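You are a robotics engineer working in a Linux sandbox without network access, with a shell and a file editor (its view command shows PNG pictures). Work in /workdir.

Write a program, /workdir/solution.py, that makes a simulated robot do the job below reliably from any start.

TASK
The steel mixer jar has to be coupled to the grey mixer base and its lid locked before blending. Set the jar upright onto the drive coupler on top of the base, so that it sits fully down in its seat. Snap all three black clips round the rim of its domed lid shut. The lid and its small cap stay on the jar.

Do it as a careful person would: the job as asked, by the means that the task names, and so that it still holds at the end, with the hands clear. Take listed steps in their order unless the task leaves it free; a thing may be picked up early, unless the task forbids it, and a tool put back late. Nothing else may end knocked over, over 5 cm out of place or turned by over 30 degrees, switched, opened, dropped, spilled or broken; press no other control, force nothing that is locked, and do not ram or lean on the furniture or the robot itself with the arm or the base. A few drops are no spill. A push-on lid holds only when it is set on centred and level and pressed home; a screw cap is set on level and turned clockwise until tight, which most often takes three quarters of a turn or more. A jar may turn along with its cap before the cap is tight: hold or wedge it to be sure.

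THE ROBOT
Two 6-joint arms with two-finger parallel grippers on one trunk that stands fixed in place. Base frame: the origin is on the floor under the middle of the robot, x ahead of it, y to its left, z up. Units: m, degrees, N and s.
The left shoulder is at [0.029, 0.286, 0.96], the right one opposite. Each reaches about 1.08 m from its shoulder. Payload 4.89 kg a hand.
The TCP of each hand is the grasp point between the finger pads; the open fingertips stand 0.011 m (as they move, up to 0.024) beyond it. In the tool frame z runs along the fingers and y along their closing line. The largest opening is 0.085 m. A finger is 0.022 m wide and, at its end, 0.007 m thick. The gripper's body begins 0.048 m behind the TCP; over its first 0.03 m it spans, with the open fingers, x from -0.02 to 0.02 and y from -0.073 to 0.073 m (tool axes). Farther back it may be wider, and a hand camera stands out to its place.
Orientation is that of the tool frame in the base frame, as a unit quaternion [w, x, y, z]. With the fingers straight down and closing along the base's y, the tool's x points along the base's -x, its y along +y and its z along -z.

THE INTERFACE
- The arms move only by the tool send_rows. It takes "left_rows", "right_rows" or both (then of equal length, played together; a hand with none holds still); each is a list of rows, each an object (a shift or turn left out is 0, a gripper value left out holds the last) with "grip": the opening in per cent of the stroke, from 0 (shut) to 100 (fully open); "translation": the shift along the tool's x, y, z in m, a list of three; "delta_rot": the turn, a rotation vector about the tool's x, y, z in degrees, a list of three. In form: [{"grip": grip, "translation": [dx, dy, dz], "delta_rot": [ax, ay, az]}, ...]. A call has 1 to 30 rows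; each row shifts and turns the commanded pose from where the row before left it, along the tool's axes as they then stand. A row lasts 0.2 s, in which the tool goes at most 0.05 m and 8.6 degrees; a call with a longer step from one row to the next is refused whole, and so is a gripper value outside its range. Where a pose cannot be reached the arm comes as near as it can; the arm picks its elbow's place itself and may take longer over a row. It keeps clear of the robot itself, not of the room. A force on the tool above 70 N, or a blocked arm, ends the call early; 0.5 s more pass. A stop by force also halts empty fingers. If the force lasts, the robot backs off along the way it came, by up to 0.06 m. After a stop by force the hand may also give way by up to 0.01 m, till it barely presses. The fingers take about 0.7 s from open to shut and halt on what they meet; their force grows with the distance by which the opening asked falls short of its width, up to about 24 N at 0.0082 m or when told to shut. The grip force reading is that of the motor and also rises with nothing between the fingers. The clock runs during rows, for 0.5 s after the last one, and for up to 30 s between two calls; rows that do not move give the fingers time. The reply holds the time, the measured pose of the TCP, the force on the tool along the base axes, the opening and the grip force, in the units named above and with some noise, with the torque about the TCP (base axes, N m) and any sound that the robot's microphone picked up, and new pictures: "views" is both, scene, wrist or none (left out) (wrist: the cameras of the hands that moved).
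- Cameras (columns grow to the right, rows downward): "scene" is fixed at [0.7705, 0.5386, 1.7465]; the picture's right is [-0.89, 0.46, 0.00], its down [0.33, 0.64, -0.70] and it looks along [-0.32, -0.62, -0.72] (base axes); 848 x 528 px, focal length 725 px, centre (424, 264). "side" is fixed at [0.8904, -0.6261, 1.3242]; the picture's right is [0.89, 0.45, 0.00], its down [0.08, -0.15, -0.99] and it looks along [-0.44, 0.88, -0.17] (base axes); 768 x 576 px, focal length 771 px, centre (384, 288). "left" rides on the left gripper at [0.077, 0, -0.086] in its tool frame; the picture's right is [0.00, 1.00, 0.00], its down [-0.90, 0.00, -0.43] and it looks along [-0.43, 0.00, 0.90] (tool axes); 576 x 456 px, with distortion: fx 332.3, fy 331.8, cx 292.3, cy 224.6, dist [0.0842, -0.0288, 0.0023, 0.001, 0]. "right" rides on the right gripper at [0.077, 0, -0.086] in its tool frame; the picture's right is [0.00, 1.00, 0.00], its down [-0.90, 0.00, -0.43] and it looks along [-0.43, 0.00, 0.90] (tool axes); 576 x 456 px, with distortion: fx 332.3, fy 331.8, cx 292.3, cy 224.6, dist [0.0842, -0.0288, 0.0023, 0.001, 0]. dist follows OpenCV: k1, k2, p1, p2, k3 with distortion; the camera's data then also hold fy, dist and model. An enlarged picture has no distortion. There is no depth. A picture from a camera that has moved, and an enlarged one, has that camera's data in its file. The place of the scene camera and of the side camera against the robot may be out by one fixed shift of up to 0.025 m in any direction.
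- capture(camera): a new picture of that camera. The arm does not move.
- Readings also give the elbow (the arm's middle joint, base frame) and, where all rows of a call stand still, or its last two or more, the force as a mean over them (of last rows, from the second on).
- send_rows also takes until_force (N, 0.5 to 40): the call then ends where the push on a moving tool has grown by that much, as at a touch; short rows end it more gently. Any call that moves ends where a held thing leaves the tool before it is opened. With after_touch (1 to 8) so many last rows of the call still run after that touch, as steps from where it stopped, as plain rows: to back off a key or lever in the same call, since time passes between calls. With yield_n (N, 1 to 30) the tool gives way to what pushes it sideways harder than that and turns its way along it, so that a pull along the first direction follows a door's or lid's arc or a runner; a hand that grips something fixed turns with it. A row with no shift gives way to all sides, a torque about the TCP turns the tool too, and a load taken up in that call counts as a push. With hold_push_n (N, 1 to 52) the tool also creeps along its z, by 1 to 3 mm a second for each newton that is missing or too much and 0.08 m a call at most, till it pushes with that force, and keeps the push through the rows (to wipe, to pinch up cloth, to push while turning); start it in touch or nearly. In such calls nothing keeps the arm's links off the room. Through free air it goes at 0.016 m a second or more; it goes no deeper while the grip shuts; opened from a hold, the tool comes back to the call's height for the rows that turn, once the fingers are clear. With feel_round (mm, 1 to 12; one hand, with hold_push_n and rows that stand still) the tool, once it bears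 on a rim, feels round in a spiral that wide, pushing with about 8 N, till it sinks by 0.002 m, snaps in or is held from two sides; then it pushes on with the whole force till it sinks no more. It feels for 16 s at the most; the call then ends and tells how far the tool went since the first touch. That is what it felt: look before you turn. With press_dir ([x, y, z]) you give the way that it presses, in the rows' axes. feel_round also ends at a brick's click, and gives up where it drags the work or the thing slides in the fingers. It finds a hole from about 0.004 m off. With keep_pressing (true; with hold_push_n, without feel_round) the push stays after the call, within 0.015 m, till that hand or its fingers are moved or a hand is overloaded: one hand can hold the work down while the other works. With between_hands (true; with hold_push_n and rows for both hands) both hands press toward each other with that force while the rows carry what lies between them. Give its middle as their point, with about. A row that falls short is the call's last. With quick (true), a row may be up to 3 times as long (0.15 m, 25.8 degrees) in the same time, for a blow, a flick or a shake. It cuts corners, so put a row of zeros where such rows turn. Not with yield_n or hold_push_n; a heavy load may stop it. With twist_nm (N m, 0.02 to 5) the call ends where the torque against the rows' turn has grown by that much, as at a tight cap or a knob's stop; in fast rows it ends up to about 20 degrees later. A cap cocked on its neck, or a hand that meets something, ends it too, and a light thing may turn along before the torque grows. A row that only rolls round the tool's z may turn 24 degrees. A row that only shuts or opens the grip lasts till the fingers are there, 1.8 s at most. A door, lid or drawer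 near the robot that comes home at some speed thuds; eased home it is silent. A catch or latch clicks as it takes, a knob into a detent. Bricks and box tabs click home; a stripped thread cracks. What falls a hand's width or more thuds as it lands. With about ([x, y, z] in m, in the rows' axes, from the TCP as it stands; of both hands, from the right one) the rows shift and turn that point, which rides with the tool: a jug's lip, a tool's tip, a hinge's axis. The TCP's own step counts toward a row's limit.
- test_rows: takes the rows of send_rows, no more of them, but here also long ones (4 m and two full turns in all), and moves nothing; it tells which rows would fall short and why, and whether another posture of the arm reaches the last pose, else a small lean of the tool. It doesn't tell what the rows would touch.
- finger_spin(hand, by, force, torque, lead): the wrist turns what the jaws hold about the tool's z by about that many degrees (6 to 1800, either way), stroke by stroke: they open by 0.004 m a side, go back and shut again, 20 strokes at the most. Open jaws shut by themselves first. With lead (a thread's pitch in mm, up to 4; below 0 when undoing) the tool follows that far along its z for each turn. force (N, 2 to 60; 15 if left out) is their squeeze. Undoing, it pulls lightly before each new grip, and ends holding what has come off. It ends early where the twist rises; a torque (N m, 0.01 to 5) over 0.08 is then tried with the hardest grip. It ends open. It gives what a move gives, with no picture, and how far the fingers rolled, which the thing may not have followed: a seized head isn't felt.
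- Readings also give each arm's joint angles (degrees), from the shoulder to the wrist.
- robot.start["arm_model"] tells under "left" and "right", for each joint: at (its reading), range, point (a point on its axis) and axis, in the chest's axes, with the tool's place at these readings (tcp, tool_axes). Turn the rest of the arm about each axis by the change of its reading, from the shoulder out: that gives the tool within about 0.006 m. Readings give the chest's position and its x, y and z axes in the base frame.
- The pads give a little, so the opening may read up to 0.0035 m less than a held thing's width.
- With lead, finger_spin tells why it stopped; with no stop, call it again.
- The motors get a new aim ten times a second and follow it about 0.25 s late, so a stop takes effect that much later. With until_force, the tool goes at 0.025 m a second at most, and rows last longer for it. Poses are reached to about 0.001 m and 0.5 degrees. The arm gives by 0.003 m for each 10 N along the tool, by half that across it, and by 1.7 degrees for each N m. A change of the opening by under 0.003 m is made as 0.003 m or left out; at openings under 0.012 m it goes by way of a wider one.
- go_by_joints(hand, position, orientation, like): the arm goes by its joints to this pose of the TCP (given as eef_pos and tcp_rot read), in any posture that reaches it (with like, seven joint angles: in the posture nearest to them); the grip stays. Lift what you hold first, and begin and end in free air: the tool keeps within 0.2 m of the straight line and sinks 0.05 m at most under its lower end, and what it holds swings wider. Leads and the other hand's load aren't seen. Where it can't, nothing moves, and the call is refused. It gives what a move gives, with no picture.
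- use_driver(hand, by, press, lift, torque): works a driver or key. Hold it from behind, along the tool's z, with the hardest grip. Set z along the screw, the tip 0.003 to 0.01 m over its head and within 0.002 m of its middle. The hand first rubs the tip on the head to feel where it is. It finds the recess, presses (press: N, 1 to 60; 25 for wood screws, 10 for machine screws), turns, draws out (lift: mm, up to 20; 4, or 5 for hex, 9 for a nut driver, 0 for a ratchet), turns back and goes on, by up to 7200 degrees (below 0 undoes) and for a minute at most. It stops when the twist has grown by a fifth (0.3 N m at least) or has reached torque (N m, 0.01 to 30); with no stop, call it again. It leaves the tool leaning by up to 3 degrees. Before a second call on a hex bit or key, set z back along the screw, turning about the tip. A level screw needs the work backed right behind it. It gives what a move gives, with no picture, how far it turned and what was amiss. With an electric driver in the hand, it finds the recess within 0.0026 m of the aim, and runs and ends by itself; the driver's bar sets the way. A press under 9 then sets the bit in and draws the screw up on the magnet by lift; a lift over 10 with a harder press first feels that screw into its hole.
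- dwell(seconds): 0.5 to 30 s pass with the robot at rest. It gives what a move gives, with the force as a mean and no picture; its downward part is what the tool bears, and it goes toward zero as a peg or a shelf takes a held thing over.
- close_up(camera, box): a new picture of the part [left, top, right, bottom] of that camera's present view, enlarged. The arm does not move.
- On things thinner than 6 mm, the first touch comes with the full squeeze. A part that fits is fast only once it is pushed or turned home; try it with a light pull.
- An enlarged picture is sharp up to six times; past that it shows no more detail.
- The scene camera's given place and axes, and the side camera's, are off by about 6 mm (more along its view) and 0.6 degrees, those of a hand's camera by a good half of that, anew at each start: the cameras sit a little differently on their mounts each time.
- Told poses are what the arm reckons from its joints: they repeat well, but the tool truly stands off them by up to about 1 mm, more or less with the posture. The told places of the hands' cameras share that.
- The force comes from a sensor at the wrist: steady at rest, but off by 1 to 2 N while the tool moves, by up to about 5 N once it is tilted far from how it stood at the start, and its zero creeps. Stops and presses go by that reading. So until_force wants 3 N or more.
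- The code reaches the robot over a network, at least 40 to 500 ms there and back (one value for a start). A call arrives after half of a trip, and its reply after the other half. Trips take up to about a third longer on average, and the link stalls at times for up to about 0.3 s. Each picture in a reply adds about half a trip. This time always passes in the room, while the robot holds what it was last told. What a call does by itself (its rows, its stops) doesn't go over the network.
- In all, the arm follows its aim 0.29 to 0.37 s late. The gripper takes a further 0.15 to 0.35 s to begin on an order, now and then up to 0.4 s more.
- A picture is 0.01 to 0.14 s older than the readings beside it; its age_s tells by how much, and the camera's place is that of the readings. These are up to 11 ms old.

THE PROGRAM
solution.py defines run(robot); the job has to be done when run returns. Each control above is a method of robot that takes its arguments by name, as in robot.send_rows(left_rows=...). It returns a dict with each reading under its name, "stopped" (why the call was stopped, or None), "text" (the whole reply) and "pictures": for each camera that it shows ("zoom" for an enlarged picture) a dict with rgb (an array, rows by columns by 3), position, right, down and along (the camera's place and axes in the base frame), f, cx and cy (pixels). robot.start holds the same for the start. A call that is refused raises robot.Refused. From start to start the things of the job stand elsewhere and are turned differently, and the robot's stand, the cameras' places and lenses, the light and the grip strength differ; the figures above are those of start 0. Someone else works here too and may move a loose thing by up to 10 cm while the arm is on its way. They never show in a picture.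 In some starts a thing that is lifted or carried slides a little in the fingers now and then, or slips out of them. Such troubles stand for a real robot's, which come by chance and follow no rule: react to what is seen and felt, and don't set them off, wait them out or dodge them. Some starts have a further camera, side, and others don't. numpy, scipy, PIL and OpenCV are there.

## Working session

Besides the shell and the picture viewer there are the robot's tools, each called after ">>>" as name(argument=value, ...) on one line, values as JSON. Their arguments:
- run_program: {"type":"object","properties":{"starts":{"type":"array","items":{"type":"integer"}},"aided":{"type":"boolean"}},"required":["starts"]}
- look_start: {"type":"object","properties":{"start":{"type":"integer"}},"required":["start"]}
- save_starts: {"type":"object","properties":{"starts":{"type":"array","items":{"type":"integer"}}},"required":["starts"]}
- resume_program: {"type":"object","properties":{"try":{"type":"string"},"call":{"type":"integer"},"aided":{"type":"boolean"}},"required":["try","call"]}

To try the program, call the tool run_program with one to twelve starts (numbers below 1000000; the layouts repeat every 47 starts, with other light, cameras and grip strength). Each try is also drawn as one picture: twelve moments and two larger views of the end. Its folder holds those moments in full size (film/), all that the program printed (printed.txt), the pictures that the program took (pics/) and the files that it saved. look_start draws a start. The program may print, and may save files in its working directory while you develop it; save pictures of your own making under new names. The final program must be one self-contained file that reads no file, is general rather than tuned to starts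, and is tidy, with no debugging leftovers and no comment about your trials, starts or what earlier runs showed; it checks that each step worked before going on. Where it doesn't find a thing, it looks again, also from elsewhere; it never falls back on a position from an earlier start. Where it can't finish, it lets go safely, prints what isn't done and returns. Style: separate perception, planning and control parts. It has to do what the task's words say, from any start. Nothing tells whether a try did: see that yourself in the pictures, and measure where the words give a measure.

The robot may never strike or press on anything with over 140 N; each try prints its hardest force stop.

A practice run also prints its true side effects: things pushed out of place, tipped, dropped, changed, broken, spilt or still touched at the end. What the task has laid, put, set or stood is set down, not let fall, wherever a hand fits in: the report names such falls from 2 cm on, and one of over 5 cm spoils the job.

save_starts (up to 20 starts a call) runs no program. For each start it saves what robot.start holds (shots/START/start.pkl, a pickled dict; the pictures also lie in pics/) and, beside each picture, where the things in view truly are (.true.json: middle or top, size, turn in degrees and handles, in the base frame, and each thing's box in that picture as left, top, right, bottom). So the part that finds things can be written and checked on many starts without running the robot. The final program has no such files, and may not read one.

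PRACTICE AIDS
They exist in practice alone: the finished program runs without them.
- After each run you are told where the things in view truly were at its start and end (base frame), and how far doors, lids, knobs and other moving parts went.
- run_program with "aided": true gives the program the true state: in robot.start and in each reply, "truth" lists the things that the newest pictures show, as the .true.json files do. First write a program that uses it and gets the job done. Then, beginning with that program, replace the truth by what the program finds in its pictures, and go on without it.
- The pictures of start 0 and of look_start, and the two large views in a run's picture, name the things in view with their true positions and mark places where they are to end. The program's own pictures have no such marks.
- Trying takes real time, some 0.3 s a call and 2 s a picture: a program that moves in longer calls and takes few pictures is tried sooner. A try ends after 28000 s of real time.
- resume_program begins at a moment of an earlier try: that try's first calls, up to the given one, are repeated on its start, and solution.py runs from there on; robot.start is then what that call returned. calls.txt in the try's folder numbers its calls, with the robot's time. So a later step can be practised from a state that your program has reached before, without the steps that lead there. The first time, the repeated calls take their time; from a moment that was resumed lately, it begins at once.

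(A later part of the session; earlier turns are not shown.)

```bash
cd /workdir && ls src dev runs | head -80 && wc -l src/* && cat src/00_head.py src/10_geometry.py src/15_shapes.py src/20_perception.py
```

```text
dev:
a.png
arm_try.py
b.png
build.sh
m_scene0.png
m_scene1.png
m_scene2.png
mc1.txt
mc2.txt
mk.sh
mont.py
plan_dbg.py
plan_dbg2.py
plan_mc.py
plan_test.py
rect.py
spy.py
stub.py
summ.py
t1.py
t2.py
x1.py
x2.py
x3.py
x4.py
x5.py
x6.py
x7.py
x8.py
xbase.py
xlib.py

runs:
003_start0
004_start14
005_start14
006_start14
007_start3
008_start1
009_start1
010_start1
011_start1
012_start1
013_start1
014_start1
014_start2
014_start4
014_start6

src:
00_head.py
10_geometry.py
15_shapes.py
20_perception.py
30_planning.py
40_control.py
50_job.py
   26 src/00_head.py
   81 src/10_geometry.py
   30 src/15_shapes.py
   63 src/20_perception.py
  403 src/30_planning.py
   80 src/40_control.py
  287 src/50_job.py
  970 total
"""Couple the mixer jar to its base, then snap the three clips of its lid shut.

The jar is too heavy to hang level from a pinch on its handle, so both open
hands are forked under its rim and carry it between them. If the handle is in
the way of the forks, or would leave a clip out of reach, the jar is first
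turned on the counter by its handle. The clips are swung shut with the closed
fingertips.

Parts: geometry helpers, shapes of the things, perception, planning, control
and the job that ties them together.
"""

from dataclasses import dataclass, replace

import cv2
import numpy as np
from scipy.optimize import least_squares
from scipy.spatial.transform import Rotation

SIDES = ("left", "right")
OTHER = {"left": "right", "right": "left"}


class Unfinished(Exception):
    """The job cannot be carried on; the message says why."""


# ---------------------------------------------------------------------------
# Geometry helpers (metres and degrees; a pose is a 4 x 4 matrix in the base frame)
# ---------------------------------------------------------------------------

UP = np.array([0.0, 0.0, 1.0])


def sin(degrees):
    return np.sin(np.radians(degrees))


def cos(degrees):
    return np.cos(np.radians(degrees))


def atan2(y, x):
    return np.degrees(np.arctan2(y, x))


def wrap(degrees):
    return (degrees + 180.0) % 360.0 - 180.0


def unit(vector):
    return vector / np.linalg.norm(vector, axis=-1, keepdims=True)


def radial(azimuth):
    """Level unit vector(s) toward the given azimuth(s)."""
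    return np.stack([cos(azimuth), sin(azimuth), np.zeros_like(azimuth, dtype=float)], axis=-1)


def slanted(azimuth, lean):
    """Unit vector that leans from straight up toward an azimuth."""
    return sin(lean) * radial(azimuth) + cos(lean) * UP


def make_pose(x_axis, z_axis, position):
    pose = np.eye(4)
    pose[:3] = np.column_stack([x_axis, np.cross(z_axis, x_axis), z_axis, position])
    return pose


def shifted(pose, shift):
    moved = pose.copy()
    moved[:3, 3] += shift
    return moved


def backed(pose, distance):
    """The pose drawn back along the fingers."""
    return shifted(pose, -distance * pose[:3, 2])


def relative(first, second):
    """Shift and turn (rotation vector, degrees) from one pose to another, in the first one's axes."""
    step = np.linalg.inv(first) @ second
    return step[:3, 3], Rotation.from_matrix(step[:3, :3]).as_rotvec(degrees=True)


def blend(first, second, share):
    shift, turn = relative(first, second)
    step = np.eye(4)
    step[:3, :3] = Rotation.from_rotvec(share * turn, degrees=True).as_matrix()
    step[:3, 3] = share * shift
    return first @ step


def steps_between(first, second, step, turn=8.0):
    shift, rotation = relative(first, second)
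    return max(1, int(np.ceil(max(np.linalg.norm(shift) / step, np.linalg.norm(rotation) / turn))))


def thinned(poses, step=0.035):
    """The fewest of a path's close poses that stay a row apart, without the first."""
    kept = poses[:1]
    for pose, following in zip(poses[1:], poses[2:]):
        if steps_between(kept[-1], following, step) > 1:
            kept.append(pose)
    return kept[1:] + poses[-1:]


# ---------------------------------------------------------------------------
# Shapes of the things. Heights on the jar count from its foot, azimuths from its handle.
# ---------------------------------------------------------------------------

COUNTER_HEIGHT = 0.90       # only sets the plane in which the first, rough search looks
SEAT_HEIGHT = 0.18          # floor of the seat above the counter
SEAT_DEPTH = 0.016          # lip of the seat above its floor

WALL_RADIUS = 0.070         # of the jar, just under its rim
RIM_RADIUS = 0.080
RIM_UNDERSIDE = 0.166
RIM_TOP = 0.176
HANDLE_GRASP = (0.101, 0.135)       # radius and height at which the handle is pinched
HANDLE_WIDTH = 0.023
CLIP_AZIMUTHS = np.array([34.5, 154.3, 276.5])
CLIPS = range(len(CLIP_AZIMUTHS))
CLIP_HINGE = (0.073, 0.186)         # radius and height



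@dataclass(frozen=True)
class Jar:
    foot: np.ndarray                # middle of its underside
    yaw: float | None = None        # azimuth of its handle, once known

    def point(self, azimuth, radius, height):
        """The point at a base-frame azimuth and a radius from the jar's axis, and a height."""
        return self.foot + np.asarray(radius)[..., None] * radial(azimuth) + np.asarray(height)[..., None] * UP


# ---------------------------------------------------------------------------
# Perception
# ---------------------------------------------------------------------------

def camera_pose(picture):
    return make_pose(np.array(picture["right"]), np.array(picture["along"]), np.array(picture["position"]))


class View:
    """A picture, and where points of the room lie in it."""

    def __init__(self, picture, pose):
        self.picture = picture
        self.pose = pose
        self.place = pose[:3, 3]
        self.grey = np.asarray(picture["rgb"], np.float32).mean(axis=2)

    def project(self, points):
        x, y, z = np.moveaxis((points - self.place) @ self.pose[:3, :3], -1, 0)
        x, y = x / np.maximum(z, 1e-3), y / np.maximum(z, 1e-3)
        k1, k2, p1, p2, k3 = self.picture.get("dist", np.zeros(5))
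        square = np.minimum(x * x + y * y, 2.0)
        gain = 1 + k1 * square + k2 * square ** 2 + k3 * square ** 3
        x, y = (x * gain + 2 * p1 * x * y + p2 * (square + 2 * x * x),
                y * gain + 2 * p2 * x * y + p1 * (square + 2 * y * y))
        return np.stack([self.picture["f"] * x + self.picture["cx"],
                         self.picture.get("fy", self.picture["f"]) * y + self.picture["cy"]], axis=-1)

    def sample(self, points):
        """Brightness at a grid of points; NaN outside the picture."""
        pixels = (self.project(points) - 0.5).astype(np.float32)
        return cv2.remap(self.grey, pixels, None, cv2.INTER_LINEAR, borderValue=np.nan)


class Eyes:
    """Takes pictures, and allows for how a hand's camera has been found to sit on its mount."""

    def __init__(self, robot, hand_poses):
        self.robot = robot
        self.first = robot.start["pictures"]
        self.mounts = {side: np.linalg.inv(hand_poses[side]) @ camera_pose(self.first[side]) for side in SIDES}
        self.errors = {camera: np.eye(4) for camera in self.first}

    def view(self, camera, picture):
        return View(picture, camera_pose(picture) @ self.errors[camera])

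    def look(self, camera):
        return self.view(camera, self.robot.capture(camera=camera)["pictures"][camera])

    def zoom(self, side, hand_pose, target, radius):
        """An enlarged picture that covers so much around the target."""
        whole = View(self.first[side], hand_pose @ self.mounts[side])
        size = np.array(whole.grey.shape[::-1])
        half = np.minimum(whole.picture["f"] * radius / np.linalg.norm(target - whole.place) * size / size[1], size / 2)
        middle = np.clip(whole.project(target), half, size - half)
        box = [int(round(edge)) for edge in (*(middle - half), *(middle + half))]
        return self.view(side, self.robot.close_up(camera=side, box=box)["pictures"]["zoom"])


def is_seated(jar, seat):
    return abs(jar.foot[2] - seat[2]) < 0.0035 and np.linalg.norm(jar.foot[:2] - seat[:2]) < 0.006
```

```bash
cd /workdir && cat src/30_planning.py
```

```text
# ---------------------------------------------------------------------------
# Planning
# ---------------------------------------------------------------------------

OPEN_WIDTH = 0.085
FINGER_HALF_WIDTH = 0.011
TIP_OPEN, TIP_SHUT = 0.011, 0.024   # how far the fingertips stand beyond the TCP

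FORK_PITCH = 22.0           # the forks point this far below level, which keeps the wrists off their singularity
FORK_SPREAD = 170.0         # azimuth of the right fork, counted from the left one
FORK_HANDLE_GAP = 60.0      # least azimuth between a fork and the handle
FORK_WALL = np.sqrt(WALL_RADIUS ** 2 - (OPEN_WIDTH / 2) ** 2)
FORK_RIM = np.sqrt(RIM_RADIUS ** 2 - (OPEN_WIDTH / 2) ** 2)
FORK_PLAY = 0.001           # from the fingertips to the wall while the jar hangs by its rim
FORK_DROP = 0.008           # the forks go in and out this far under the rim
FORK_CLEAR = 0.035          # from the wall to where the forks are clear of the rim
STAND_OFF = 0.15            # a hand waits this far back from a jar on the counter
STAND_OFF_ON_BASE = 0.01    # the arms do not reach much farther round the base
CARRY_HEIGHT = SEAT_DEPTH + 0.02    # of the jar's foot over the seat's floor
PINCH_OPENING = 0.055


class ArmModel:
    """Closed-form kinematics of one arm with its elbow up, and balls that cover its links."""

    LOW = np.array([-150.0, -85.0, 14.0, -60.0, 14.0, -168.0])
    HIGH = np.array([150.0, 105.0, 155.0, 215.0, 165.0, 168.0])

    def __init__(self, start, side):
        model = start["arm_model"][side]
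        points, axes = np.array(model["point"]), np.array(model["axis"])
        self.mirror = np.array([1.0, np.sign(points[0, 1]), 1.0])
        self.base = points[0] + start["chest position"]
        self.upper = np.linalg.norm(np.cross(points[3] - points[0], axes[1]))
        self.fore = np.linalg.norm(np.cross(points[4] - points[3], axes[1]))
        self.offset = abs((points[5] - points[0]) @ axes[1])
        self.wrist = abs((points[6] - points[5]) @ axes[5])
        self.hand = abs((model["tcp"] - points[5]) @ axes[6])

    def joints(self, pose):
        """Joint angles for a pose; one beyond reach gives a straight elbow, which is out of range."""
        x_axis, z_axis = pose[:3, 0] * self.mirror, pose[:3, 2] * self.mirror
        centre = (pose[:3, 3] - self.base) * self.mirror - self.hand * z_axis
        reach = np.sqrt(max(centre[:2] @ centre[:2] - self.offset ** 2, 1e-6))
        heading = atan2(centre[1], centre[0]) + atan2(self.offset, reach)
        ahead, inward = radial(heading), radial(heading - 90.0)
        pitch = atan2(-z_axis @ ahead, -z_axis[2])
        link = slanted(heading, pitch + 90.0)
        out, up = reach - self.wrist * cos(pitch), centre[2] + self.wrist * sin(pitch)
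        bend = (out ** 2 + up ** 2 - self.upper ** 2 - self.fore ** 2) / (2 * self.upper * self.fore)
        elbow = np.degrees(np.arccos(np.clip(bend, -1, 1)))
        shoulder = atan2(out, up) - atan2(self.fore * sin(elbow), self.upper + self.fore * cos(elbow))
        swing = np.degrees(np.arccos(np.clip(z_axis @ inward, -1, 1)))
        roll = atan2(np.cross(link, x_axis) @ z_axis, -link @ x_axis)
        return np.array([-heading, shoulder, elbow, shoulder + elbow - pitch, swing, roll])

    def margin(self, joints):
        """Degrees left to the nearest end of a joint's working range."""
        return min((joints - self.LOW).min(), (self.HIGH - joints).min())

    def forward(self, joints):
        """The TCP's pose, and the corners of the arm from its shoulder to the middle of its wrist."""
        heading, pitch = -joints[0], joints[1] + joints[2] - joints[3]
        inward, link = radial(heading - 90.0), slanted(heading, pitch + 90.0)
        aside = self.offset * inward
        elbow = self.upper * slanted(heading, joints[1])
        wrist = elbow + self.fore * slanted(heading, joints[1] + joints[2])
        corners = np.array([aside, elbow + aside, elbow, wrist, wrist + aside, wrist + aside + self.wrist * link])
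        z_axis = cos(joints[4]) * inward - sin(joints[4]) * slanted(heading, pitch)
        x_axis = sin(joints[5]) * np.cross(z_axis, link) - cos(joints[5]) * link
        corners, x_axis, z_axis = self.base + corners * self.mirror, x_axis * self.mirror, z_axis * self.mirror
        return make_pose(x_axis, z_axis, corners[-1] + self.hand * z_axis), corners

    def balls(self, joints, opening):
        """Balls (x, y, z, radius) over the upper arm and forearm, the wrist, the hand and the finger pads."""
        pose, corners = self.forward(joints)

        def chain(index, count, radius):
            return np.column_stack([np.linspace(corners[index], corners[index + 1], count), np.full(count, radius)])

        gap = opening / 2
        tip = TIP_SHUT - (TIP_SHUT - TIP_OPEN) * (opening / OPEN_WIDTH) ** 2
        hand = [[0, 0, -0.065, 0.028], [0, 0, -0.12, 0.046], [0, 0, -0.16, 0.042], [0, 0, -0.2, 0.046],
                [0, 0, -0.26, 0.055], [0.082, 0, -0.098, 0.027], [-0.042, 0, -0.1, 0.03]]
        pads = []
        for sign in (1, -1):
            hand += [[0, sign * (gap + 0.018), tip - 0.048, 0.018], [0, sign * 0.025, -0.08, 0.025],
                     [0, sign * (0.04 + 0.55 * gap), -0.043 - 0.3 * gap, 0.016],
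                     [0, sign * (0.055 + 0.25 * gap), -0.063 - 0.4 * gap, 0.014]]
            pads += [[0, sign * (gap + 0.005), tip - depth, 0.014] for depth in (0.01, 0.028)]
        hand, pads = np.array(hand), np.array(pads)
        for part in (hand, pads):
            part[:, :3] = part[:, :3] @ pose[:3, :3].T + pose[:3, 3]
        return {"arm": np.vstack([chain(0, 8, 0.062), chain(1, 2, 0.065), chain(2, 8, 0.048)]),
                "wrist": np.vstack([chain(3, 3, 0.055), chain(4, 2, 0.055)]), "hand": hand, "pads": pads}


def gap_between(balls, others):
    distance = np.linalg.norm(balls[:, None, :3] - others[None, :, :3], axis=-1)
    return (distance - balls[:, None, 3] - others[None, :, 3]).min()


def gap_to_posts(balls, posts):
    """Least distance from balls to upright posts (x, y, height of the top, radius)."""
    posts = np.array(posts)
    aside = np.linalg.norm(balls[:, None, :2] - posts[None, :, :2], axis=-1) - posts[None, :, 3]
    above = balls[:, None, 2] - posts[None, :, 2]
    distance = np.hypot(np.maximum(aside, 0), np.maximum(above, 0)) + np.minimum(np.maximum(aside, above), 0)
    return (distance - balls[:, None, 3]).min()


def jar_posts(jar, handle=True, clips=CLIPS):
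    """Posts that cover the jar; with its yaw unknown they cover the handle and clips all round."""
    posts = [[*(jar.foot + height * UP), radius]
             for radius, height in ((0.081, 0.18), (0.068, 0.208), (0.056, 0.228), (0.042, 0.242), (0.028, 0.28))]
    if jar.yaw is None:
        return posts + [[*(jar.foot + 0.205 * UP), 0.115]]
    posts += [[*jar.point(jar.yaw + CLIP_AZIMUTHS[i], 0.088, 0.203), 0.014] for i in clips]
    return posts + ([[*jar.point(jar.yaw, 0.098, 0.163), 0.017]] if handle else [])


def base_posts(seat):
    return [[*(seat + height * UP), radius] for radius, height in ((0.075, SEAT_DEPTH), (0.09, -0.03), (0.115, -0.08))]


def fork_poses(foot, azimuth, gap=FORK_PLAY, drop=0.0):
    """Both open hands with their upper edges under the rim of a jar that stands or hangs at foot."""
    height = RIM_UNDERSIDE - (FORK_RIM - FORK_WALL - FORK_PLAY) * np.tan(np.radians(FORK_PITCH)) - drop
    poses = {}
    for side, angle in zip(SIDES, (azimuth, azimuth + FORK_SPREAD)):
        x_axis, z_axis = slanted(angle, -FORK_PITCH), -slanted(angle, 90.0 - FORK_PITCH)
        corner = foot + (FORK_WALL + gap) * radial(angle) + height * UP
        poses[side] = make_pose(x_axis, z_axis, corner - FINGER_HALF_WIDTH * x_axis - TIP_OPEN * z_axis)
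    return poses


def fork_stand_off(foot, azimuth, distance):
    return {side: backed(pose, distance) for side, pose in fork_poses(foot, azimuth, FORK_CLEAR, FORK_DROP).items()}


def fork_way(first, second, azimuths):
    """Stages in which the forks move the jar's foot along a line and turn it from one azimuth to another."""
    count = int(max(np.linalg.norm(second - first) / 0.02, abs(azimuths[1] - azimuths[0]) / 2.0)) + 1
    return [fork_poses(first + share * (second - first), azimuths[0] + share * (azimuths[1] - azimuths[0]))
            for share in np.linspace(0.0, 1.0, count + 1)[1:]]


def pinch_pose(jar, lean, camera_sign):
    """The hand on the handle, leaning out from the jar."""
    return make_pose(camera_sign * slanted(jar.yaw, lean + 90.0), -slanted(jar.yaw, lean),
                     jar.point(jar.yaw, *HANDLE_GRASP))


def clip_stroke(jar, azimuth, aside, lean, camera_sign, depth=0.0):
    """Poses in which the edge of the shut fingertips rides a clip's back from open to shut, and leaves it."""
    push = -slanted(azimuth, 75.0)
    z_axis = -slanted(azimuth + aside, lean)
    leading = unit(push - (push @ z_axis) * z_axis)
    arc = [0.022 * np.array([cos(angle), sin(angle)]) for angle in np.arange(45.0, -46.0, -15.0)]
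    track = [(0.045, 0.055), (0.018, 0.026), *arc, (0.0125 - depth, -0.018), (0.03, -0.012), (0.055, 0.015)]
    return [make_pose(camera_sign * leading, z_axis,
                      jar.point(azimuth, CLIP_HINGE[0] + out, CLIP_HINGE[1] + up)
                      - FINGER_HALF_WIDTH * leading - TIP_SHUT * z_axis) for out, up in track]


@dataclass(frozen=True)
class Carry:
    """Azimuths of the left fork where the jar is taken up and where it is set down."""
    take: float
    put: float
    stand_off: float


@dataclass(frozen=True)
class Swing:
    """The arm and poses that turn the standing jar by its handle, and where that leaves the jar."""
    side: str
    poses: list
    result: Jar


class SeatSearch:
    """Belief about the shift that lets the hanging jar's foot slip into the seat."""

    def __init__(self):
        axis = np.linspace(-0.012, 0.012, 49)
        self.shifts = np.stack(np.meshgrid(axis, axis, [0.0]), axis=-1)[:, :, 0]
        self.belief = np.exp(-0.5 * (np.linalg.norm(self.shifts, axis=-1) / 0.003) ** 2)

    def best(self):
        return self.shifts.reshape(-1, 3)[np.argmax(self.belief)]

    def missed(self, shift, contact):
        """At this shift the foot stood on the lip, which bore it on the side that contact points to."""
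        away = self.shifts - shift
        distance = np.linalg.norm(away, axis=-1)
        toward_contact = away @ unit(contact) / np.maximum(distance, 1e-6)
        self.belief *= (1.02 - np.exp(-(distance / 0.002) ** 2)) * np.exp(-1.5 * toward_contact)
        self.belief = cv2.GaussianBlur(self.belief / self.belief.max(), (0, 0), 1.0)


class Planner:
    """Finds reachable, clear poses and paths from what is known of the jar and the seat."""

    MAST = [[-0.08, 0.0, 1.7, 0.05]]
    HEAD = np.array([[-0.02, 0.0, 1.57, 0.11]])

    def __init__(self, start, mounts):
        self.arms = {side: ArmModel(start, side) for side in SIDES}
        self.mounts = mounts
        self.parked = {side: self.covering(side, self.park(side), OPEN_WIDTH) for side in SIDES}
        self.jar = None
        self.seat = None
        self.workable = None

    def set_seat(self, seat):
        """Take in the seat's place, and work out the jar's yaws (every 5 degrees) that leave all clips in reach."""
        self.seat = seat
        seated = Jar(seat, 0.0)
        posts = jar_posts(seated, handle=False, clips=())
        reached = np.array([self.press(seated, azimuth, posts) is not None for azimuth in np.arange(0.0, 360.0, 5.0)])
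        reached = reached & np.roll(reached, 1) & np.roll(reached, -1)
        self.workable = np.all([np.roll(reached, -round(clip / 5.0)) for clip in CLIP_AZIMUTHS], axis=0)

    def park(self, side):
        base = self.arms[side].base
        return make_pose(-radial(0.0), -UP, base + [0.28, 0.12 * np.sign(base[1]), 0.46])

    def covering(self, side, pose, opening):
        arm = self.arms[side]
        return np.vstack(list(arm.balls(arm.joints(pose), opening).values()))

    def posts(self):
        return (jar_posts(self.jar) if self.jar else []) + (base_posts(self.seat) if self.seat is not None else [])

    def gaps(self, side, joints, opening, posts, others, pads=True):
        """Least distances from the arm to the posts, to the rest of the robot and from its hand to its own links."""
        parts = self.arms[side].balls(joints, opening)
        balls = np.vstack([part for name, part in parts.items() if pads or name != "pads"])
        return np.array([gap_to_posts(balls, posts) if posts else 1.0,
                         min(gap_to_posts(balls, self.MAST), gap_between(balls, np.vstack([self.HEAD, others]))),
                         min(gap_between(parts["hand"], parts["arm"]), gap_between(parts["wrist"], parts["arm"][:7]))])

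    def feasible(self, side, poses, opening, posts, room, pads=True):
        """Whether the arm can pass through the poses, the other one parked, with so much room to the posts."""
        arm = self.arms[side]
        path = []
        for pose in poses:
            path.append(arm.joints(pose))
            if arm.margin(path[-1]) < 0 or len(path) > 1 and abs(path[-1][5] - path[-2][5]) > 180:
                return False
        return all(np.all(self.gaps(side, joints, opening, posts, self.parked[OTHER[side]], pads) > (room, 0.04, 0.015))
                   for joints in path)

    def transit(self, side, poses, openings, goal):
        """Poses of a free move to the goal, even in the joints, by way of other places where need be."""
        arm, posts = self.arms[side], self.posts()
        others = self.covering(OTHER[side], poses[OTHER[side]], openings[OTHER[side]])
        first, last, park = arm.joints(poses[side]), arm.joints(goal), arm.joints(self.park(side))
        floor = min(COUNTER_HEIGHT + 0.35, poses[side][2, 3], goal[2, 3]) - 0.01

        def gaps(joints):
            return self.gaps(side, joints, openings[side], posts, others)

        def ways_out(pose, joints):
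            options = [arm.joints(shifted(backed(pose, back), rise * UP))
                       for back, rise in ((0.0, 0.12), (0.05, 0.05), (0.05, 0.18), (0.15, 0.1), (-0.05, 0.22))]
            options += [joints + share * np.append(park[:5] - joints[:5], 0.0) for share in (0.3, 0.6, 1.0)]
            return [[]] + [[option] for option in options if arm.margin(option) > 0]

        def sampled(corners):
            legs = [np.linspace(a, b, int(np.abs(b - a).max() / 2.0) + 2)[1:] for a, b in zip(corners, corners[1:])]
            return np.vstack(legs)

        routes = [[first, *out, *back, last] for out in ways_out(poses[side], first) for back in ways_out(goal, last)]
        routes.sort(key=lambda route: np.linalg.norm(np.diff(route, axis=0), axis=1).sum())
        at_ends = np.minimum(gaps(first), gaps(last)) - 0.005
        for wanted in ((0.1, 0.04, 0.02), (0.03, 0.025, 0.01)):
            least = np.minimum(wanted, at_ends)
            for path in map(sampled, routes):
                if all(arm.forward(joints)[0][2, 3] > floor and np.all(gaps(joints) > least)
                       for joints in (*path[::8], *path)):
                    return thinned([poses[side], *(arm.forward(joints)[0] for joints in path[:-1]), goal])
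        return None

    def from_park(self, side, goal, opening):
        """Whether there is a free way to the goal while both arms are parked."""
        poses = {each: self.park(each) for each in SIDES}
        return self.transit(side, poses, {side: opening, OTHER[side]: OPEN_WIDTH}, goal) is not None

    def viewpoint(self, side, target, distance, tilt=0.0, aside=0.0, roll=0.0):
        """A hand pose whose camera looks down on the target, tilted from the arm's own direction plus aside.

        The view is bent toward the arm as far as reach demands, and the wrist is turned as near to roll as it goes.
        """
        arm, posts = self.arms[side], self.posts()
        toward = arm.base - target
        home = atan2(toward[1], toward[0])
        for share in np.linspace(0.0, 1.0, 9):
            away = unit((1 - share) * slanted(home + aside, tilt) + share * slanted(home, 50.0))
            options = []
            for spin in np.arange(0.0, 360.0, 15.0):
                right = unit(np.cross(radial(spin), away))
                along = -cos(5.0) * away + sin(5.0) * np.cross(-away, right)
                pose = make_pose(right, along, target + distance * away) @ np.linalg.inv(self.mounts[side])
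                joints = arm.joints(pose)
                if arm.margin(joints) > 3 and abs(joints[4] - 90) < 60:
                    options.append((abs(joints[5] - roll), spin, pose))
            for _, _, pose in sorted(options):
                if self.feasible(side, [pose], OPEN_WIDTH, posts, 0.03):
                    return pose
        return None

    def press(self, jar, azimuth, posts, depth=0.0):
        """The arm and stroke for the clip at this azimuth, as nearly head-on as an arm can reach."""
        options = [(abs(aside) + abs(lean - 50.0), aside, lean)
                   for aside in np.arange(-75.0, 76.0, 15.0) for lean in (40.0, 50.0, 60.0, 70.0)]
        for _, aside, lean in sorted(options):
            found = []
            for side, arm in self.arms.items():
                for camera_sign in (-1, 1):
                    stroke = clip_stroke(jar, azimuth, aside, lean, camera_sign, depth)
                    corners = [stroke[i] for i in (0, 1, 5, -3, -1)]
                    if self.feasible(side, corners, 0.0, posts, 0.006, pads=False):
                        found.append((min(arm.margin(arm.joints(pose)) for pose in corners), side, camera_sign, stroke))
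            if found:
                _, side, _, stroke = max(found)
                return side, stroke
        return None

    def press_clip(self, jar, clip, depth=0.0):
        others = [index for index in CLIPS if index != clip]
        return self.press(jar, jar.yaw + CLIP_AZIMUTHS[clip], jar_posts(jar, clips=others), depth)

    def fork_azimuths(self, foot, rise, stand_off=None):
        """Azimuths at which both forks can lift a jar at foot and, given a stand-off, get in and out."""
        posts, found = base_posts(self.seat), []
        for azimuth in np.arange(55.0, 131.0, 2.5):
            stages = [fork_stand_off(foot, azimuth, share * stand_off) for share in (1.0, 0.65, 0.3) if stand_off]
            stages += [fork_poses(foot, azimuth, 0.0, FORK_DROP), fork_poses(foot + rise * UP, azimuth)]
            if all(self.feasible(side, [stage[side] for stage in stages], OPEN_WIDTH, posts, 0.015) for side in SIDES):
                found.append(azimuth)
        return np.array(found)

    def carries(self, foot):
        """For a jar at foot, a function that gives the best carry at a yaw, or None where the handle is amiss."""
        stand_off = STAND_OFF if foot[2] < self.seat[2] - SEAT_HEIGHT / 2 else STAND_OFF_ON_BASE
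        takes = self.fork_azimuths(foot, self.seat[2] + CARRY_HEIGHT - foot[2], stand_off)
        puts = self.fork_azimuths(self.seat, CARRY_HEIGHT, STAND_OFF_ON_BASE)
        pairs = [(take, put) for take in takes for put in puts if abs(take - put) <= 25.0]
        pairs.sort(key=lambda pair: abs(pair[0] - pair[1]) + abs(pair[0] - takes.mean()) + 2 * abs(pair[1] - puts.mean()))

        def best(yaw):
            for take, put in pairs:
                handle = yaw - take
                if (min(abs(wrap(handle)), abs(wrap(handle - FORK_SPREAD))) >= FORK_HANDLE_GAP
                        and self.workable[round((put + handle) / 5.0) % len(self.workable)]):
                    return Carry(take, put, stand_off)
            return None

        return best

    def swing(self, jar):
        """The least turn by the handle, if need be with a pull clear of the base, after which a carry can follow."""
        clear = unit(np.append(self.seat[:2] - [0.3, 0.1] - jar.foot[:2], 0.0))
        for pull in (0.0, 0.04, 0.08):
            carry_at = self.carries(jar.foot + pull * clear)
            for spare in (15.0, 8.0):
                turns = [turn for turn in sorted(np.arange(-180.0, 180.0, 5.0), key=abs)
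                         if all(carry_at(jar.yaw + turn + error) for error in (-spare, 0.0, spare))]
                nearest = [turn for turn in turns if not turn or turn - 5.0 * np.sign(turn) not in turns]
                for share in (1.0, 0.6, 0.3):
                    for turn in nearest:
                        swing = self.pinch(jar, share * turn, share * pull * clear)
                        if swing:
                            return swing
        return None

    def pinch(self, jar, turn, shift):
        """The swing by so much, if one grasp on the handle can make it."""
        count = int(max(abs(turn) / 3.0, np.linalg.norm(shift) / 0.005)) + 2
        stations = [Jar(jar.foot + share * shift, jar.yaw + share * turn) for share in np.linspace(0.0, 1.0, count)]
        for lean in (25.0, 35.0, 15.0, 50.0):
            found = []
            for side, arm in self.arms.items():
                for camera_sign in (1, -1):
                    poses = [pinch_pose(station, lean, camera_sign) for station in stations]
                    path = [backed(poses[0], STAND_OFF), *poses[::3], poses[-1], backed(poses[-1], STAND_OFF)]
                    if (self.feasible(side, path, PINCH_OPENING, base_posts(self.seat), 0.015)
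                            and self.feasible(side, poses[:1], PINCH_OPENING, jar_posts(jar, handle=False), 0.002, False)):
                        found.append((min(arm.margin(arm.joints(pose)) for pose in path), side, camera_sign, poses))
            for _, side, _, poses in sorted(found, reverse=True):
                if all(self.from_park(side, backed(pose, STAND_OFF), PINCH_OPENING) for pose in (poses[0], poses[-1])):
                    return Swing(side, poses, stations[-1])
        return None

    def twist_range(self, put):
        """The two azimuths, either side of put, between which the forks can turn the jar in its seat."""
        azimuths = self.fork_azimuths(self.seat, SEAT_DEPTH)
        near = azimuths[np.abs(azimuths - put) <= 12.5]
        return near.min(), near.max()
```

```bash
cd /workdir && cat src/40_control.py src/50_job.py; cat dev/spy.py dev/stub.py dev/mk.sh dev/build.sh
```

```text
# ---------------------------------------------------------------------------
# Control
# ---------------------------------------------------------------------------

ROWS_PER_CALL = 30


class Hands:
    """Moves the hands through poses and keeps their latest readings.

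    A stage maps each hand that takes part to its pose.
    """

    def __init__(self, robot):
        self.robot = robot
        self.pose, self.opening = {}, {}
        self.sounds = []
        self.note(robot.start)
        self.aim = dict(self.pose)

    def note(self, reply):
        for side in SIDES:
            if f"{side}_eef_pos" in reply:
                turn = Rotation.from_quat(np.roll(reply[f"{side}_tcp_rot"], -1)).as_matrix()
                self.pose[side] = make_pose(turn[:, 0], turn[:, 2], reply[f"{side}_eef_pos"])
                self.opening[side] = reply[f"{side}_opening"]
        if reply.get("heard"):
            self.sounds.append(str(reply["heard"]))
        return reply

    def follow(self, stages, step=0.04, **options):
        """Pass through the stages in rows of at most step; returns whether nothing stopped the hands."""
        sides = list(stages[0])
        path = [{side: self.aim[side] for side in sides}]
        for stage in stages:
            last = path[-1]
            count = max(steps_between(last[side], stage[side], step) for side in sides)
            path += [{side: blend(last[side], stage[side], (i + 1) / count) for side in sides} for i in range(count)]
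        for first in range(0, len(path) - 1, ROWS_PER_CALL):
            part = path[first:first + ROWS_PER_CALL + 1]
            rows = {f"{side}_rows": [{"translation": shift.tolist(), "delta_rot": turn.tolist()}
                                     for shift, turn in (relative(a[side], b[side]) for a, b in zip(part, part[1:]))]
                    for side in sides}
            if self.note(self.robot.send_rows(**rows, **options))["stopped"]:
                self.aim.update({side: self.pose[side] for side in sides})
                return False
            self.aim.update(part[-1])
        return True

    def reach(self, stages, step=0.04, **options):
        """Follow stages that end in free air, and make good what is missing; returns whether the hands got there."""
        for _ in range(3):
            if not self.follow(stages, step, **options):
                return False
            stages = stages[-1:]
            missed = [side for side, goal in stages[0].items() if steps_between(self.pose[side], goal, 0.0015, 0.7) > 1]
            if not missed:
                return True
            self.aim.update({side: self.pose[side] for side in missed})
        return False

    def grip(self, side, opening):
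        """Ask for an opening; returns the one that the fingers stop at."""
        self.note(self.robot.send_rows(**{f"{side}_rows": [{"grip": 100.0 * opening / OPEN_WIDTH}]}))
        return self.opening[side]

    def feel(self):
        """Force and torque (six numbers) on each hand at rest."""
        reply = self.note(self.robot.dwell(seconds=0.5))
        return {side: np.concatenate([reply.get(f"{side}_mean force", reply[f"{side}_wrist_force"]),
                                      reply[f"{side}_wrist_torque"]]) for side in SIDES}

    def change_since(self, before, point):
        """What has come to act on both hands together since an earlier feel: force, and moment about a point."""
        now = self.feel()
        changes = [(now[side] - before[side], self.pose[side][:3, 3] - point) for side in SIDES]
        return (sum(change[:3] for change, _ in changes),
                sum(change[3:] + np.cross(lever, change[:3]) for change, lever in changes))


# ---------------------------------------------------------------------------
# The job
# ---------------------------------------------------------------------------

TOUCH_FORCE = 4.0
JAR_WEIGHT = (6.0, 14.0)        # what the forks should bear together
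ABOVE_LIP = SEAT_DEPTH + 0.005  # heights of the jar's foot over the seat's floor while it is let down
PAST_LIP = SEAT_DEPTH - 0.002
PAST_TEETH = 0.0045
SEATED_WITHIN = 0.0035

SEAT_VIEWS = ((20.0, 0.0, 0.0), (35.0, -60.0, -90.0), (20.0, 0.0, -170.0), (35.0, 60.0, 90.0))
JAR_VIEWS = ((0.0, 0.0, 0.0), (15.0, -50.0, -90.0), (15.0, 50.0, 90.0))
SURVEY_SPOTS = (("left", 0.55, 0.05), ("right", 0.45, -0.2), ("left", 0.5, 0.3), ("left", 0.75, 0.15),
                ("right", 0.7, -0.25))


class Job:
    """The steps of the task, each checked before the next."""

    def __init__(self, robot):
        self.hands = Hands(robot)
        self.eyes = Eyes(robot, self.hands.pose)
        self.plan = Planner(robot.start, self.eyes.mounts)
        self.looker = None      # the hand whose camera has been calibrated on the seat
        self.carrying = None    # while the forks bear the jar: the stages that put it back
        self.undone = ["the jar is not seated on the base", "the clips are not all shut"]

    # Getting about

    def travel(self, side, goal):
        path = self.plan.transit(side, self.hands.pose, self.hands.opening, goal)
        if path is None:
            raise Unfinished(f"the {side} arm has no clear way")
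        if not self.hands.reach([{side: pose} for pose in path]):
            raise Unfinished(f"the {side} arm was held up")

    def park(self, side):
        if steps_between(self.hands.pose[side], self.plan.park(side), 0.01) > 1:
            self.travel(side, self.plan.park(side))

    def bring(self, side, goal, opening):
        """Bring one hand somewhere with the other out of its way."""
        self.park(OTHER[side])
        if abs(self.hands.opening[side] - opening) > 0.004:
            self.hands.grip(side, opening)
        self.travel(side, goal)

    def look_down(self, side, target, distance, radius, *direction):
        """A view of so much around the target, or None if the arm cannot get its camera there."""
        pose = self.plan.viewpoint(side, target, distance, *direction)
        if pose is None:
            return None
        self.bring(side, pose, OPEN_WIDTH)
        return self.eyes.zoom(side, self.hands.pose[side], target, radius)

    # Finding things

    def surveys(self):
        """Wide views of the counter, one after another."""
        for side in SIDES:
            self.park(side)
        yield self.eyes.look("scene")
        for side, x, y in SURVEY_SPOTS:
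            view = self.look_down(side, np.array([x, y, COUNTER_HEIGHT + SEAT_HEIGHT]), 0.48, 1.0, 10.0)
            if view:
                yield view

    def find_seat(self):
        """Measure the seat from several sides, which also shows how the looking camera sits on its mount."""
        for survey in self.surveys():
            rough = spot_seat(survey)
            if rough is None:
                continue
            self.plan.seat, side, sightings = rough, "left" if rough[1] >= 0 else "right", []
            self.eyes.errors[side] = np.eye(4)
            for direction in SEAT_VIEWS:
                view = self.look_down(side, self.plan.seat, 0.28, 0.08 if sightings else 0.13, *direction)
                seen = view and measure_seat(view, self.plan.seat)
                if seen is not None:
                    self.plan.seat = seen
                    sightings.append((view.pose, seen))
                elif view and not sightings:
                    break
            if len(sightings) >= 3:
                seat, self.eyes.errors[side] = calibrate(sightings)
                self.looker = side
                self.plan.set_seat(seat)
                return
        raise Unfinished("the base's seat was not found")

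    def look_at_jar(self, rough, views=JAR_VIEWS):
        """The jar as seen from above near where it is thought to be, and that view."""
        self.plan.jar = rough
        for direction in views:
            for _ in range(2):
                target = self.plan.jar.foot + RIM_TOP * UP
                view = self.look_down(self.looker, target, 0.3, 0.14, *direction)
                jar = view and measure_jar(view, self.plan.jar)
                if not jar:
                    break
                self.plan.jar = jar
                if np.linalg.norm(jar.foot - target + RIM_TOP * UP) < 0.025:
                    return jar, view
        return None, None

    def find_jar(self):
        """Look where the jar is expected; if it is not there, look about."""
        jar = self.plan.jar and self.look_at_jar(self.plan.jar, JAR_VIEWS[:2])[0]
        if jar:
            return jar
        for survey in self.surveys():
            for level in (self.plan.seat[2] - SEAT_HEIGHT, self.plan.seat[2]):
                rough = spot_jar(survey, level)
                jar = rough is not None and self.look_at_jar(Jar(rough), JAR_VIEWS[:2])[0]
                if jar:
                    return jar
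        raise Unfinished("the jar was not found standing upright")

    def close_in(self, jar, stages):
        """Go gently through the stages while the hands' cameras show the jar where it was; else go back."""
        for stage in stages:
            if not (self.hands.reach([stage], until_force=TOUCH_FORCE)
                    and any(jar_in_place(self.eyes.look(side), jar) for side in stage)):
                self.hands.follow(stages[:1], 0.02)
                self.plan.jar = Jar(jar.foot)
                return False
        return True

    # Seating the jar

    def seat_jar(self):
        self.find_seat()
        for _ in range(10):
            jar = self.find_jar()
            if is_seated(jar, self.plan.seat) and all(self.plan.press_clip(jar, clip) for clip in CLIPS):
                return jar
            carry = self.plan.carries(jar.foot)(jar.yaw)
            if carry:
                self.carry_jar(jar, carry)
                continue
            swing = self.plan.swing(jar)
            if swing is None:
                raise Unfinished("the jar stands where the hands cannot take it")
            self.turn_jar(jar, swing)
        raise Unfinished("the jar would not go into its seat")

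    def turn_jar(self, jar, swing):
        side, poses = swing.side, swing.poses
        stages = [{side: backed(poses[0], distance)} for distance in (STAND_OFF, 0.06)]
        self.bring(side, stages[0][side], PINCH_OPENING)
        if not self.close_in(jar, stages):
            return
        self.plan.jar = Jar(jar.foot)
        if (self.hands.reach([{side: poses[0]}], until_force=TOUCH_FORCE)
                and abs(self.hands.grip(side, 0.0) - HANDLE_WIDTH) < 0.005
                and self.hands.follow([{side: pose} for pose in poses])):
            self.plan.jar = swing.result
        self.hands.grip(side, PINCH_OPENING)
        self.hands.follow([{side: backed(self.hands.aim[side], STAND_OFF)}], 0.03)

    def carry_jar(self, jar, carry):
        """Fork the jar, carry it over and let it into its seat; if it will not go in, put it back."""
        seat = self.plan.seat
        stages = [fork_stand_off(jar.foot, carry.take, distance)
                  for distance in (STAND_OFF, 0.07, STAND_OFF_ON_BASE) if distance <= carry.stand_off]
        for side in SIDES:
            if self.hands.opening[side] < OPEN_WIDTH - 0.004:
                self.hands.grip(side, OPEN_WIDTH)
            self.travel(side, stages[0][side])
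        if not self.close_in(jar, stages):
            return
        above_jar, above_seat = np.append(jar.foot[:2], seat[2] + CARRY_HEIGHT), seat + CARRY_HEIGHT * UP
        weight = self.take_up(jar.foot, carry.take)
        if weight and self.bear(fork_way(jar.foot + 0.01 * UP, above_jar, (carry.take,) * 2), weight):
            if self.bear(fork_way(above_jar, above_seat, (carry.take, carry.put)), weight):
                spot = self.let_in(carry.put, weight)
                if spot is not None:
                    self.set_down(spot, carry.put, STAND_OFF_ON_BASE)
                    self.plan.jar = Jar(seat, jar.yaw + carry.put - carry.take)
                    return
            self.hands.follow([fork_poses(above_seat, carry.put)] + fork_way(above_seat, above_jar, (carry.put, carry.take)), 0.02)
            self.hands.follow(fork_way(above_jar, jar.foot + 0.01 * UP, (carry.take,) * 2), 0.02)
        self.set_down(jar.foot, carry.take, carry.stand_off)
        self.plan.jar = Jar(jar.foot)

    def take_up(self, foot, azimuth):
        """Slide the forks under the rim and raise them a little; returns the weight if both bear their share."""
        if not self.hands.reach([fork_poses(foot, azimuth, 0.006, FORK_DROP)], until_force=TOUCH_FORCE):
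            return None
        free = self.hands.feel()
        self.hands.follow([fork_poses(foot, azimuth, drop=FORK_DROP), fork_poses(foot + 0.01 * UP, azimuth)], 0.003)
        laden = self.hands.feel()
        shares = [free[side][2] - laden[side][2] for side in SIDES]
        return sum(shares) if JAR_WEIGHT[0] < sum(shares) < JAR_WEIGHT[1] and min(shares) > 0.2 * sum(shares) else None

    def bear(self, stages, weight):
        """Carry the jar through the stages; returns whether the forks still have its weight."""
        before = self.hands.feel()
        return self.hands.follow(stages, 0.021) and abs(self.hands.change_since(before, np.zeros(3))[0][2]) < weight / 2

    def let_in(self, azimuth, weight):
        """Lower the hanging jar past the seat's lip and the coupler's teeth; returns where its foot then is."""
        search, ends = SeatSearch(), self.plan.twist_range(azimuth)
        for _ in range(12):
            spot = self.plan.seat + search.best()
            self.hands.follow([fork_poses(spot + ABOVE_LIP * UP, azimuth)], 0.005)
            hanging = self.hands.feel()

            def support_at(height, turned=azimuth):
                self.hands.follow([fork_poses(spot + height * UP, turned)], 0.002)
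                return self.hands.change_since(hanging, spot + SEAT_DEPTH * UP)

            force, moment = support_at(PAST_LIP)
            if force[2] > 0.45 * weight:
                search.missed(search.best(), np.cross(UP, moment))
                self.hands.follow([fork_poses(spot + ABOVE_LIP * UP, azimuth)], 0.003)
                continue
            turned = azimuth
            for _ in range(4):
                if support_at(PAST_TEETH, turned)[0][2] < 0.6 * weight:
                    self.hands.follow(fork_way(spot + PAST_TEETH * UP, spot + PAST_TEETH * UP, (turned, azimuth)))
                    return spot
                self.ratchet(spot, turned, ends)
                turned = ends[1]
            self.hands.follow(fork_way(spot + PAST_LIP * UP, spot + ABOVE_LIP * UP, (turned, azimuth)), 0.003)
        return None

    def ratchet(self, spot, azimuth, ends):
        """With the teeth tip on tip, turn the jar back while both couplers follow it, and forward while lifted off."""
        resting, lifted = spot + PAST_TEETH * UP, spot + PAST_LIP * UP
        self.hands.follow([fork_poses(resting, angle, gap=-0.0015) for angle in np.linspace(azimuth, ends[0], 12)], 0.003)
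        self.hands.follow([fork_poses(resting, ends[0]), fork_poses(lifted, ends[0])], 0.003)
        self.hands.follow(fork_way(lifted, lifted, ends))

    def set_down(self, foot, azimuth, stand_off):
        """Lower the forks till the jar stands, and draw them out."""
        self.hands.follow([fork_poses(foot, azimuth, drop=FORK_DROP)], 0.002)
        self.hands.follow([fork_poses(foot, azimuth, FORK_CLEAR, FORK_DROP)], 0.01)
        self.hands.follow([fork_stand_off(foot, azimuth, stand_off)], 0.03)

    # Shutting the clips

    def shut_clips(self, jar):
        clicked = set()
        for attempt in range(3):
            for clip in CLIPS:
                if clip not in clicked and self.press_clip(jar, clip, 0.0015 * attempt):
                    clicked.add(clip)
            jar, view = self.look_at_jar(jar, JAR_VIEWS[attempt:] + JAR_VIEWS[:attempt])
            if jar is None or not is_seated(jar, self.plan.seat):
                return False
            standing = {clip for clip in CLIPS if clip_stands_out(view, jar, clip)}
            clicked -= standing
            if len(clicked) == len(CLIPS):
                return True
        return not standing

    def press_clip(self, jar, clip, depth):
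        """Swing a clip down and press it home; returns whether it was heard to click."""
        press = self.plan.press_clip(jar, clip, depth)
        if press is None:
            raise Unfinished("a clip is out of reach")
        side, stroke = press
        self.bring(side, stroke[0], 0.0)
        self.hands.sounds.clear()
        self.hands.follow([{side: pose} for pose in stroke[:-2]], 0.005)
        self.hands.follow([{side: pose} for pose in stroke[-2:]], 0.01)
        return any("click" in sound for sound in self.hands.sounds)

    # The whole

    def work(self):
        for _ in range(2):
            jar = self.seat_jar()
            if self.shut_clips(jar):
                self.undone.clear()
                return


def run(robot):
    job = Job(robot)
    job.work()
    for side in SIDES:
        job.park(side)


import pickle as _pickle, traceback as _tb
np.set_printoptions(precision=4, suppress=True, linewidth=170)
def thing(tr,name): return [t for t in tr or [] if t['name']==name]
class Spy:
    def __init__(s,robot): s.r=robot; s.start=robot.start; s.Refused=robot.Refused; s.last=robot.start; s.truth=robot.start.get('truth')
    def __getattr__(s,k):
        f=getattr(s.r,k)
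        def g(**kw):
            r=f(**kw); s.last=r
            if r.get('pictures'): s.truth=r.get('truth')
            if r.get('stopped') or r.get('heard'): print('   !',k,r.get('time_s'),r.get('stopped'),r.get('heard'))
            return r
        return g
REC=[]; G={}
def true_jar(tr):
    l=thing(tr,'domed lid')
    return Jar(np.array(l[0]['centre'])-0.211*UP,l[0]['yaw']) if l else None
def record(tag,view,**kw):
    REC.append(dict(tag=tag,picture=view.picture,pose=view.pose,truth=G['spy'].truth,seat=G.get('seat'),**kw))
def trace(cls,name,fmt=None):
    f=getattr(cls,name)
    def g(*a,**k):
        r=f(*a,**k)
        try: print('%.0f'%G['spy'].last.get('time_s',0),name,fmt(a,r) if fmt else '')
        except Exception as e: print(name,'trace',e)
        return r
    setattr(cls,name,g)
def sh(j): return None if not j else '%s %s'%((j.foot*1000).round(1),None if j.yaw is None else round(float(wrap(j.yaw)),1))
trace(Job,'turn_jar',lambda a,r:'%s %.0f'%(a[2].side,a[2].result.yaw-a[1].yaw))
trace(Job,'take_up',lambda a,r:'%s %s'%(a[2],r and round(r,1)))
trace(Job,'ratchet',lambda a,r:[float(v) for v in a[3]])
trace(Job,'let_in',lambda a,r:'%s %s'%(a[1],None if r is None else (r-a[0].plan.seat)*1000))
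trace(Job,'press_clip',lambda a,r:(a[2],r))
trace(SeatSearch,'missed',lambda a,r:'%s %.0f'%(a[1]*1000,atan2(a[2][1],a[2][0])))
_cs=Hands.change_since
def _cs2(self,b,p):
    r=_cs(self,b,p); print('      F',r[0].round(1),end=''); return r
Hands.change_since=_cs2
_run=run
def run(robot):
    spy=G['spy']=Spy(robot)
    s=thing(spy.truth,'mixer jar seat'); G['seat']=np.array(s[0]['top']) if s else None
    try: _run(spy)
    finally: _pickle.dump(REC,open('rec.pkl','wb'))
RNG=np.random.default_rng(5)
def spot_seat(view): record('survey',view); return G['seat']+[0.01,-0.01,0]
def spot_jar(view,level):
    record('survey',view); j=true_jar(G['spy'].truth)
    return None if j is None or abs(j.foot[2]-level)>0.05 else j.foot+[0.01,0.005,0]
def measure_seat(view,guess): record('seat',view); return G['seat']
def calibrate(s): return G['seat'],np.eye(4)
def measure_jar(view,rough):
    record('jar',view); j=true_jar(G['spy'].truth); print('   jar',sh(j),[t['tilt'] for t in thing(G['spy'].truth,'domed lid')],[t['now'] for t in thing(G['spy'].truth,'lid clip')]); return j
def jar_in_place(view,jar):
    record('place',view,jar=(jar.foot,jar.yaw)); j=true_jar(G['spy'].truth); ok=j is not None and np.linalg.norm(j.foot-jar.foot)<0.006
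    if not ok: print('   MOVED',sh(j),'camera at',np.linalg.norm(view.place-jar.foot-0.1*UP))
    return ok
def clip_stands_out(view,jar,clip): return any(t['now']>5 for t in thing(G['spy'].truth,'lid clip'))
#!/bin/bash
cd /workdir; cat src/[0-9]*.py dev/spy.py "$@" > solution.py; python3 -c "import solution"
#!/bin/bash
cd /workdir; cat src/[0-9]*.py "$@" > solution.py
```

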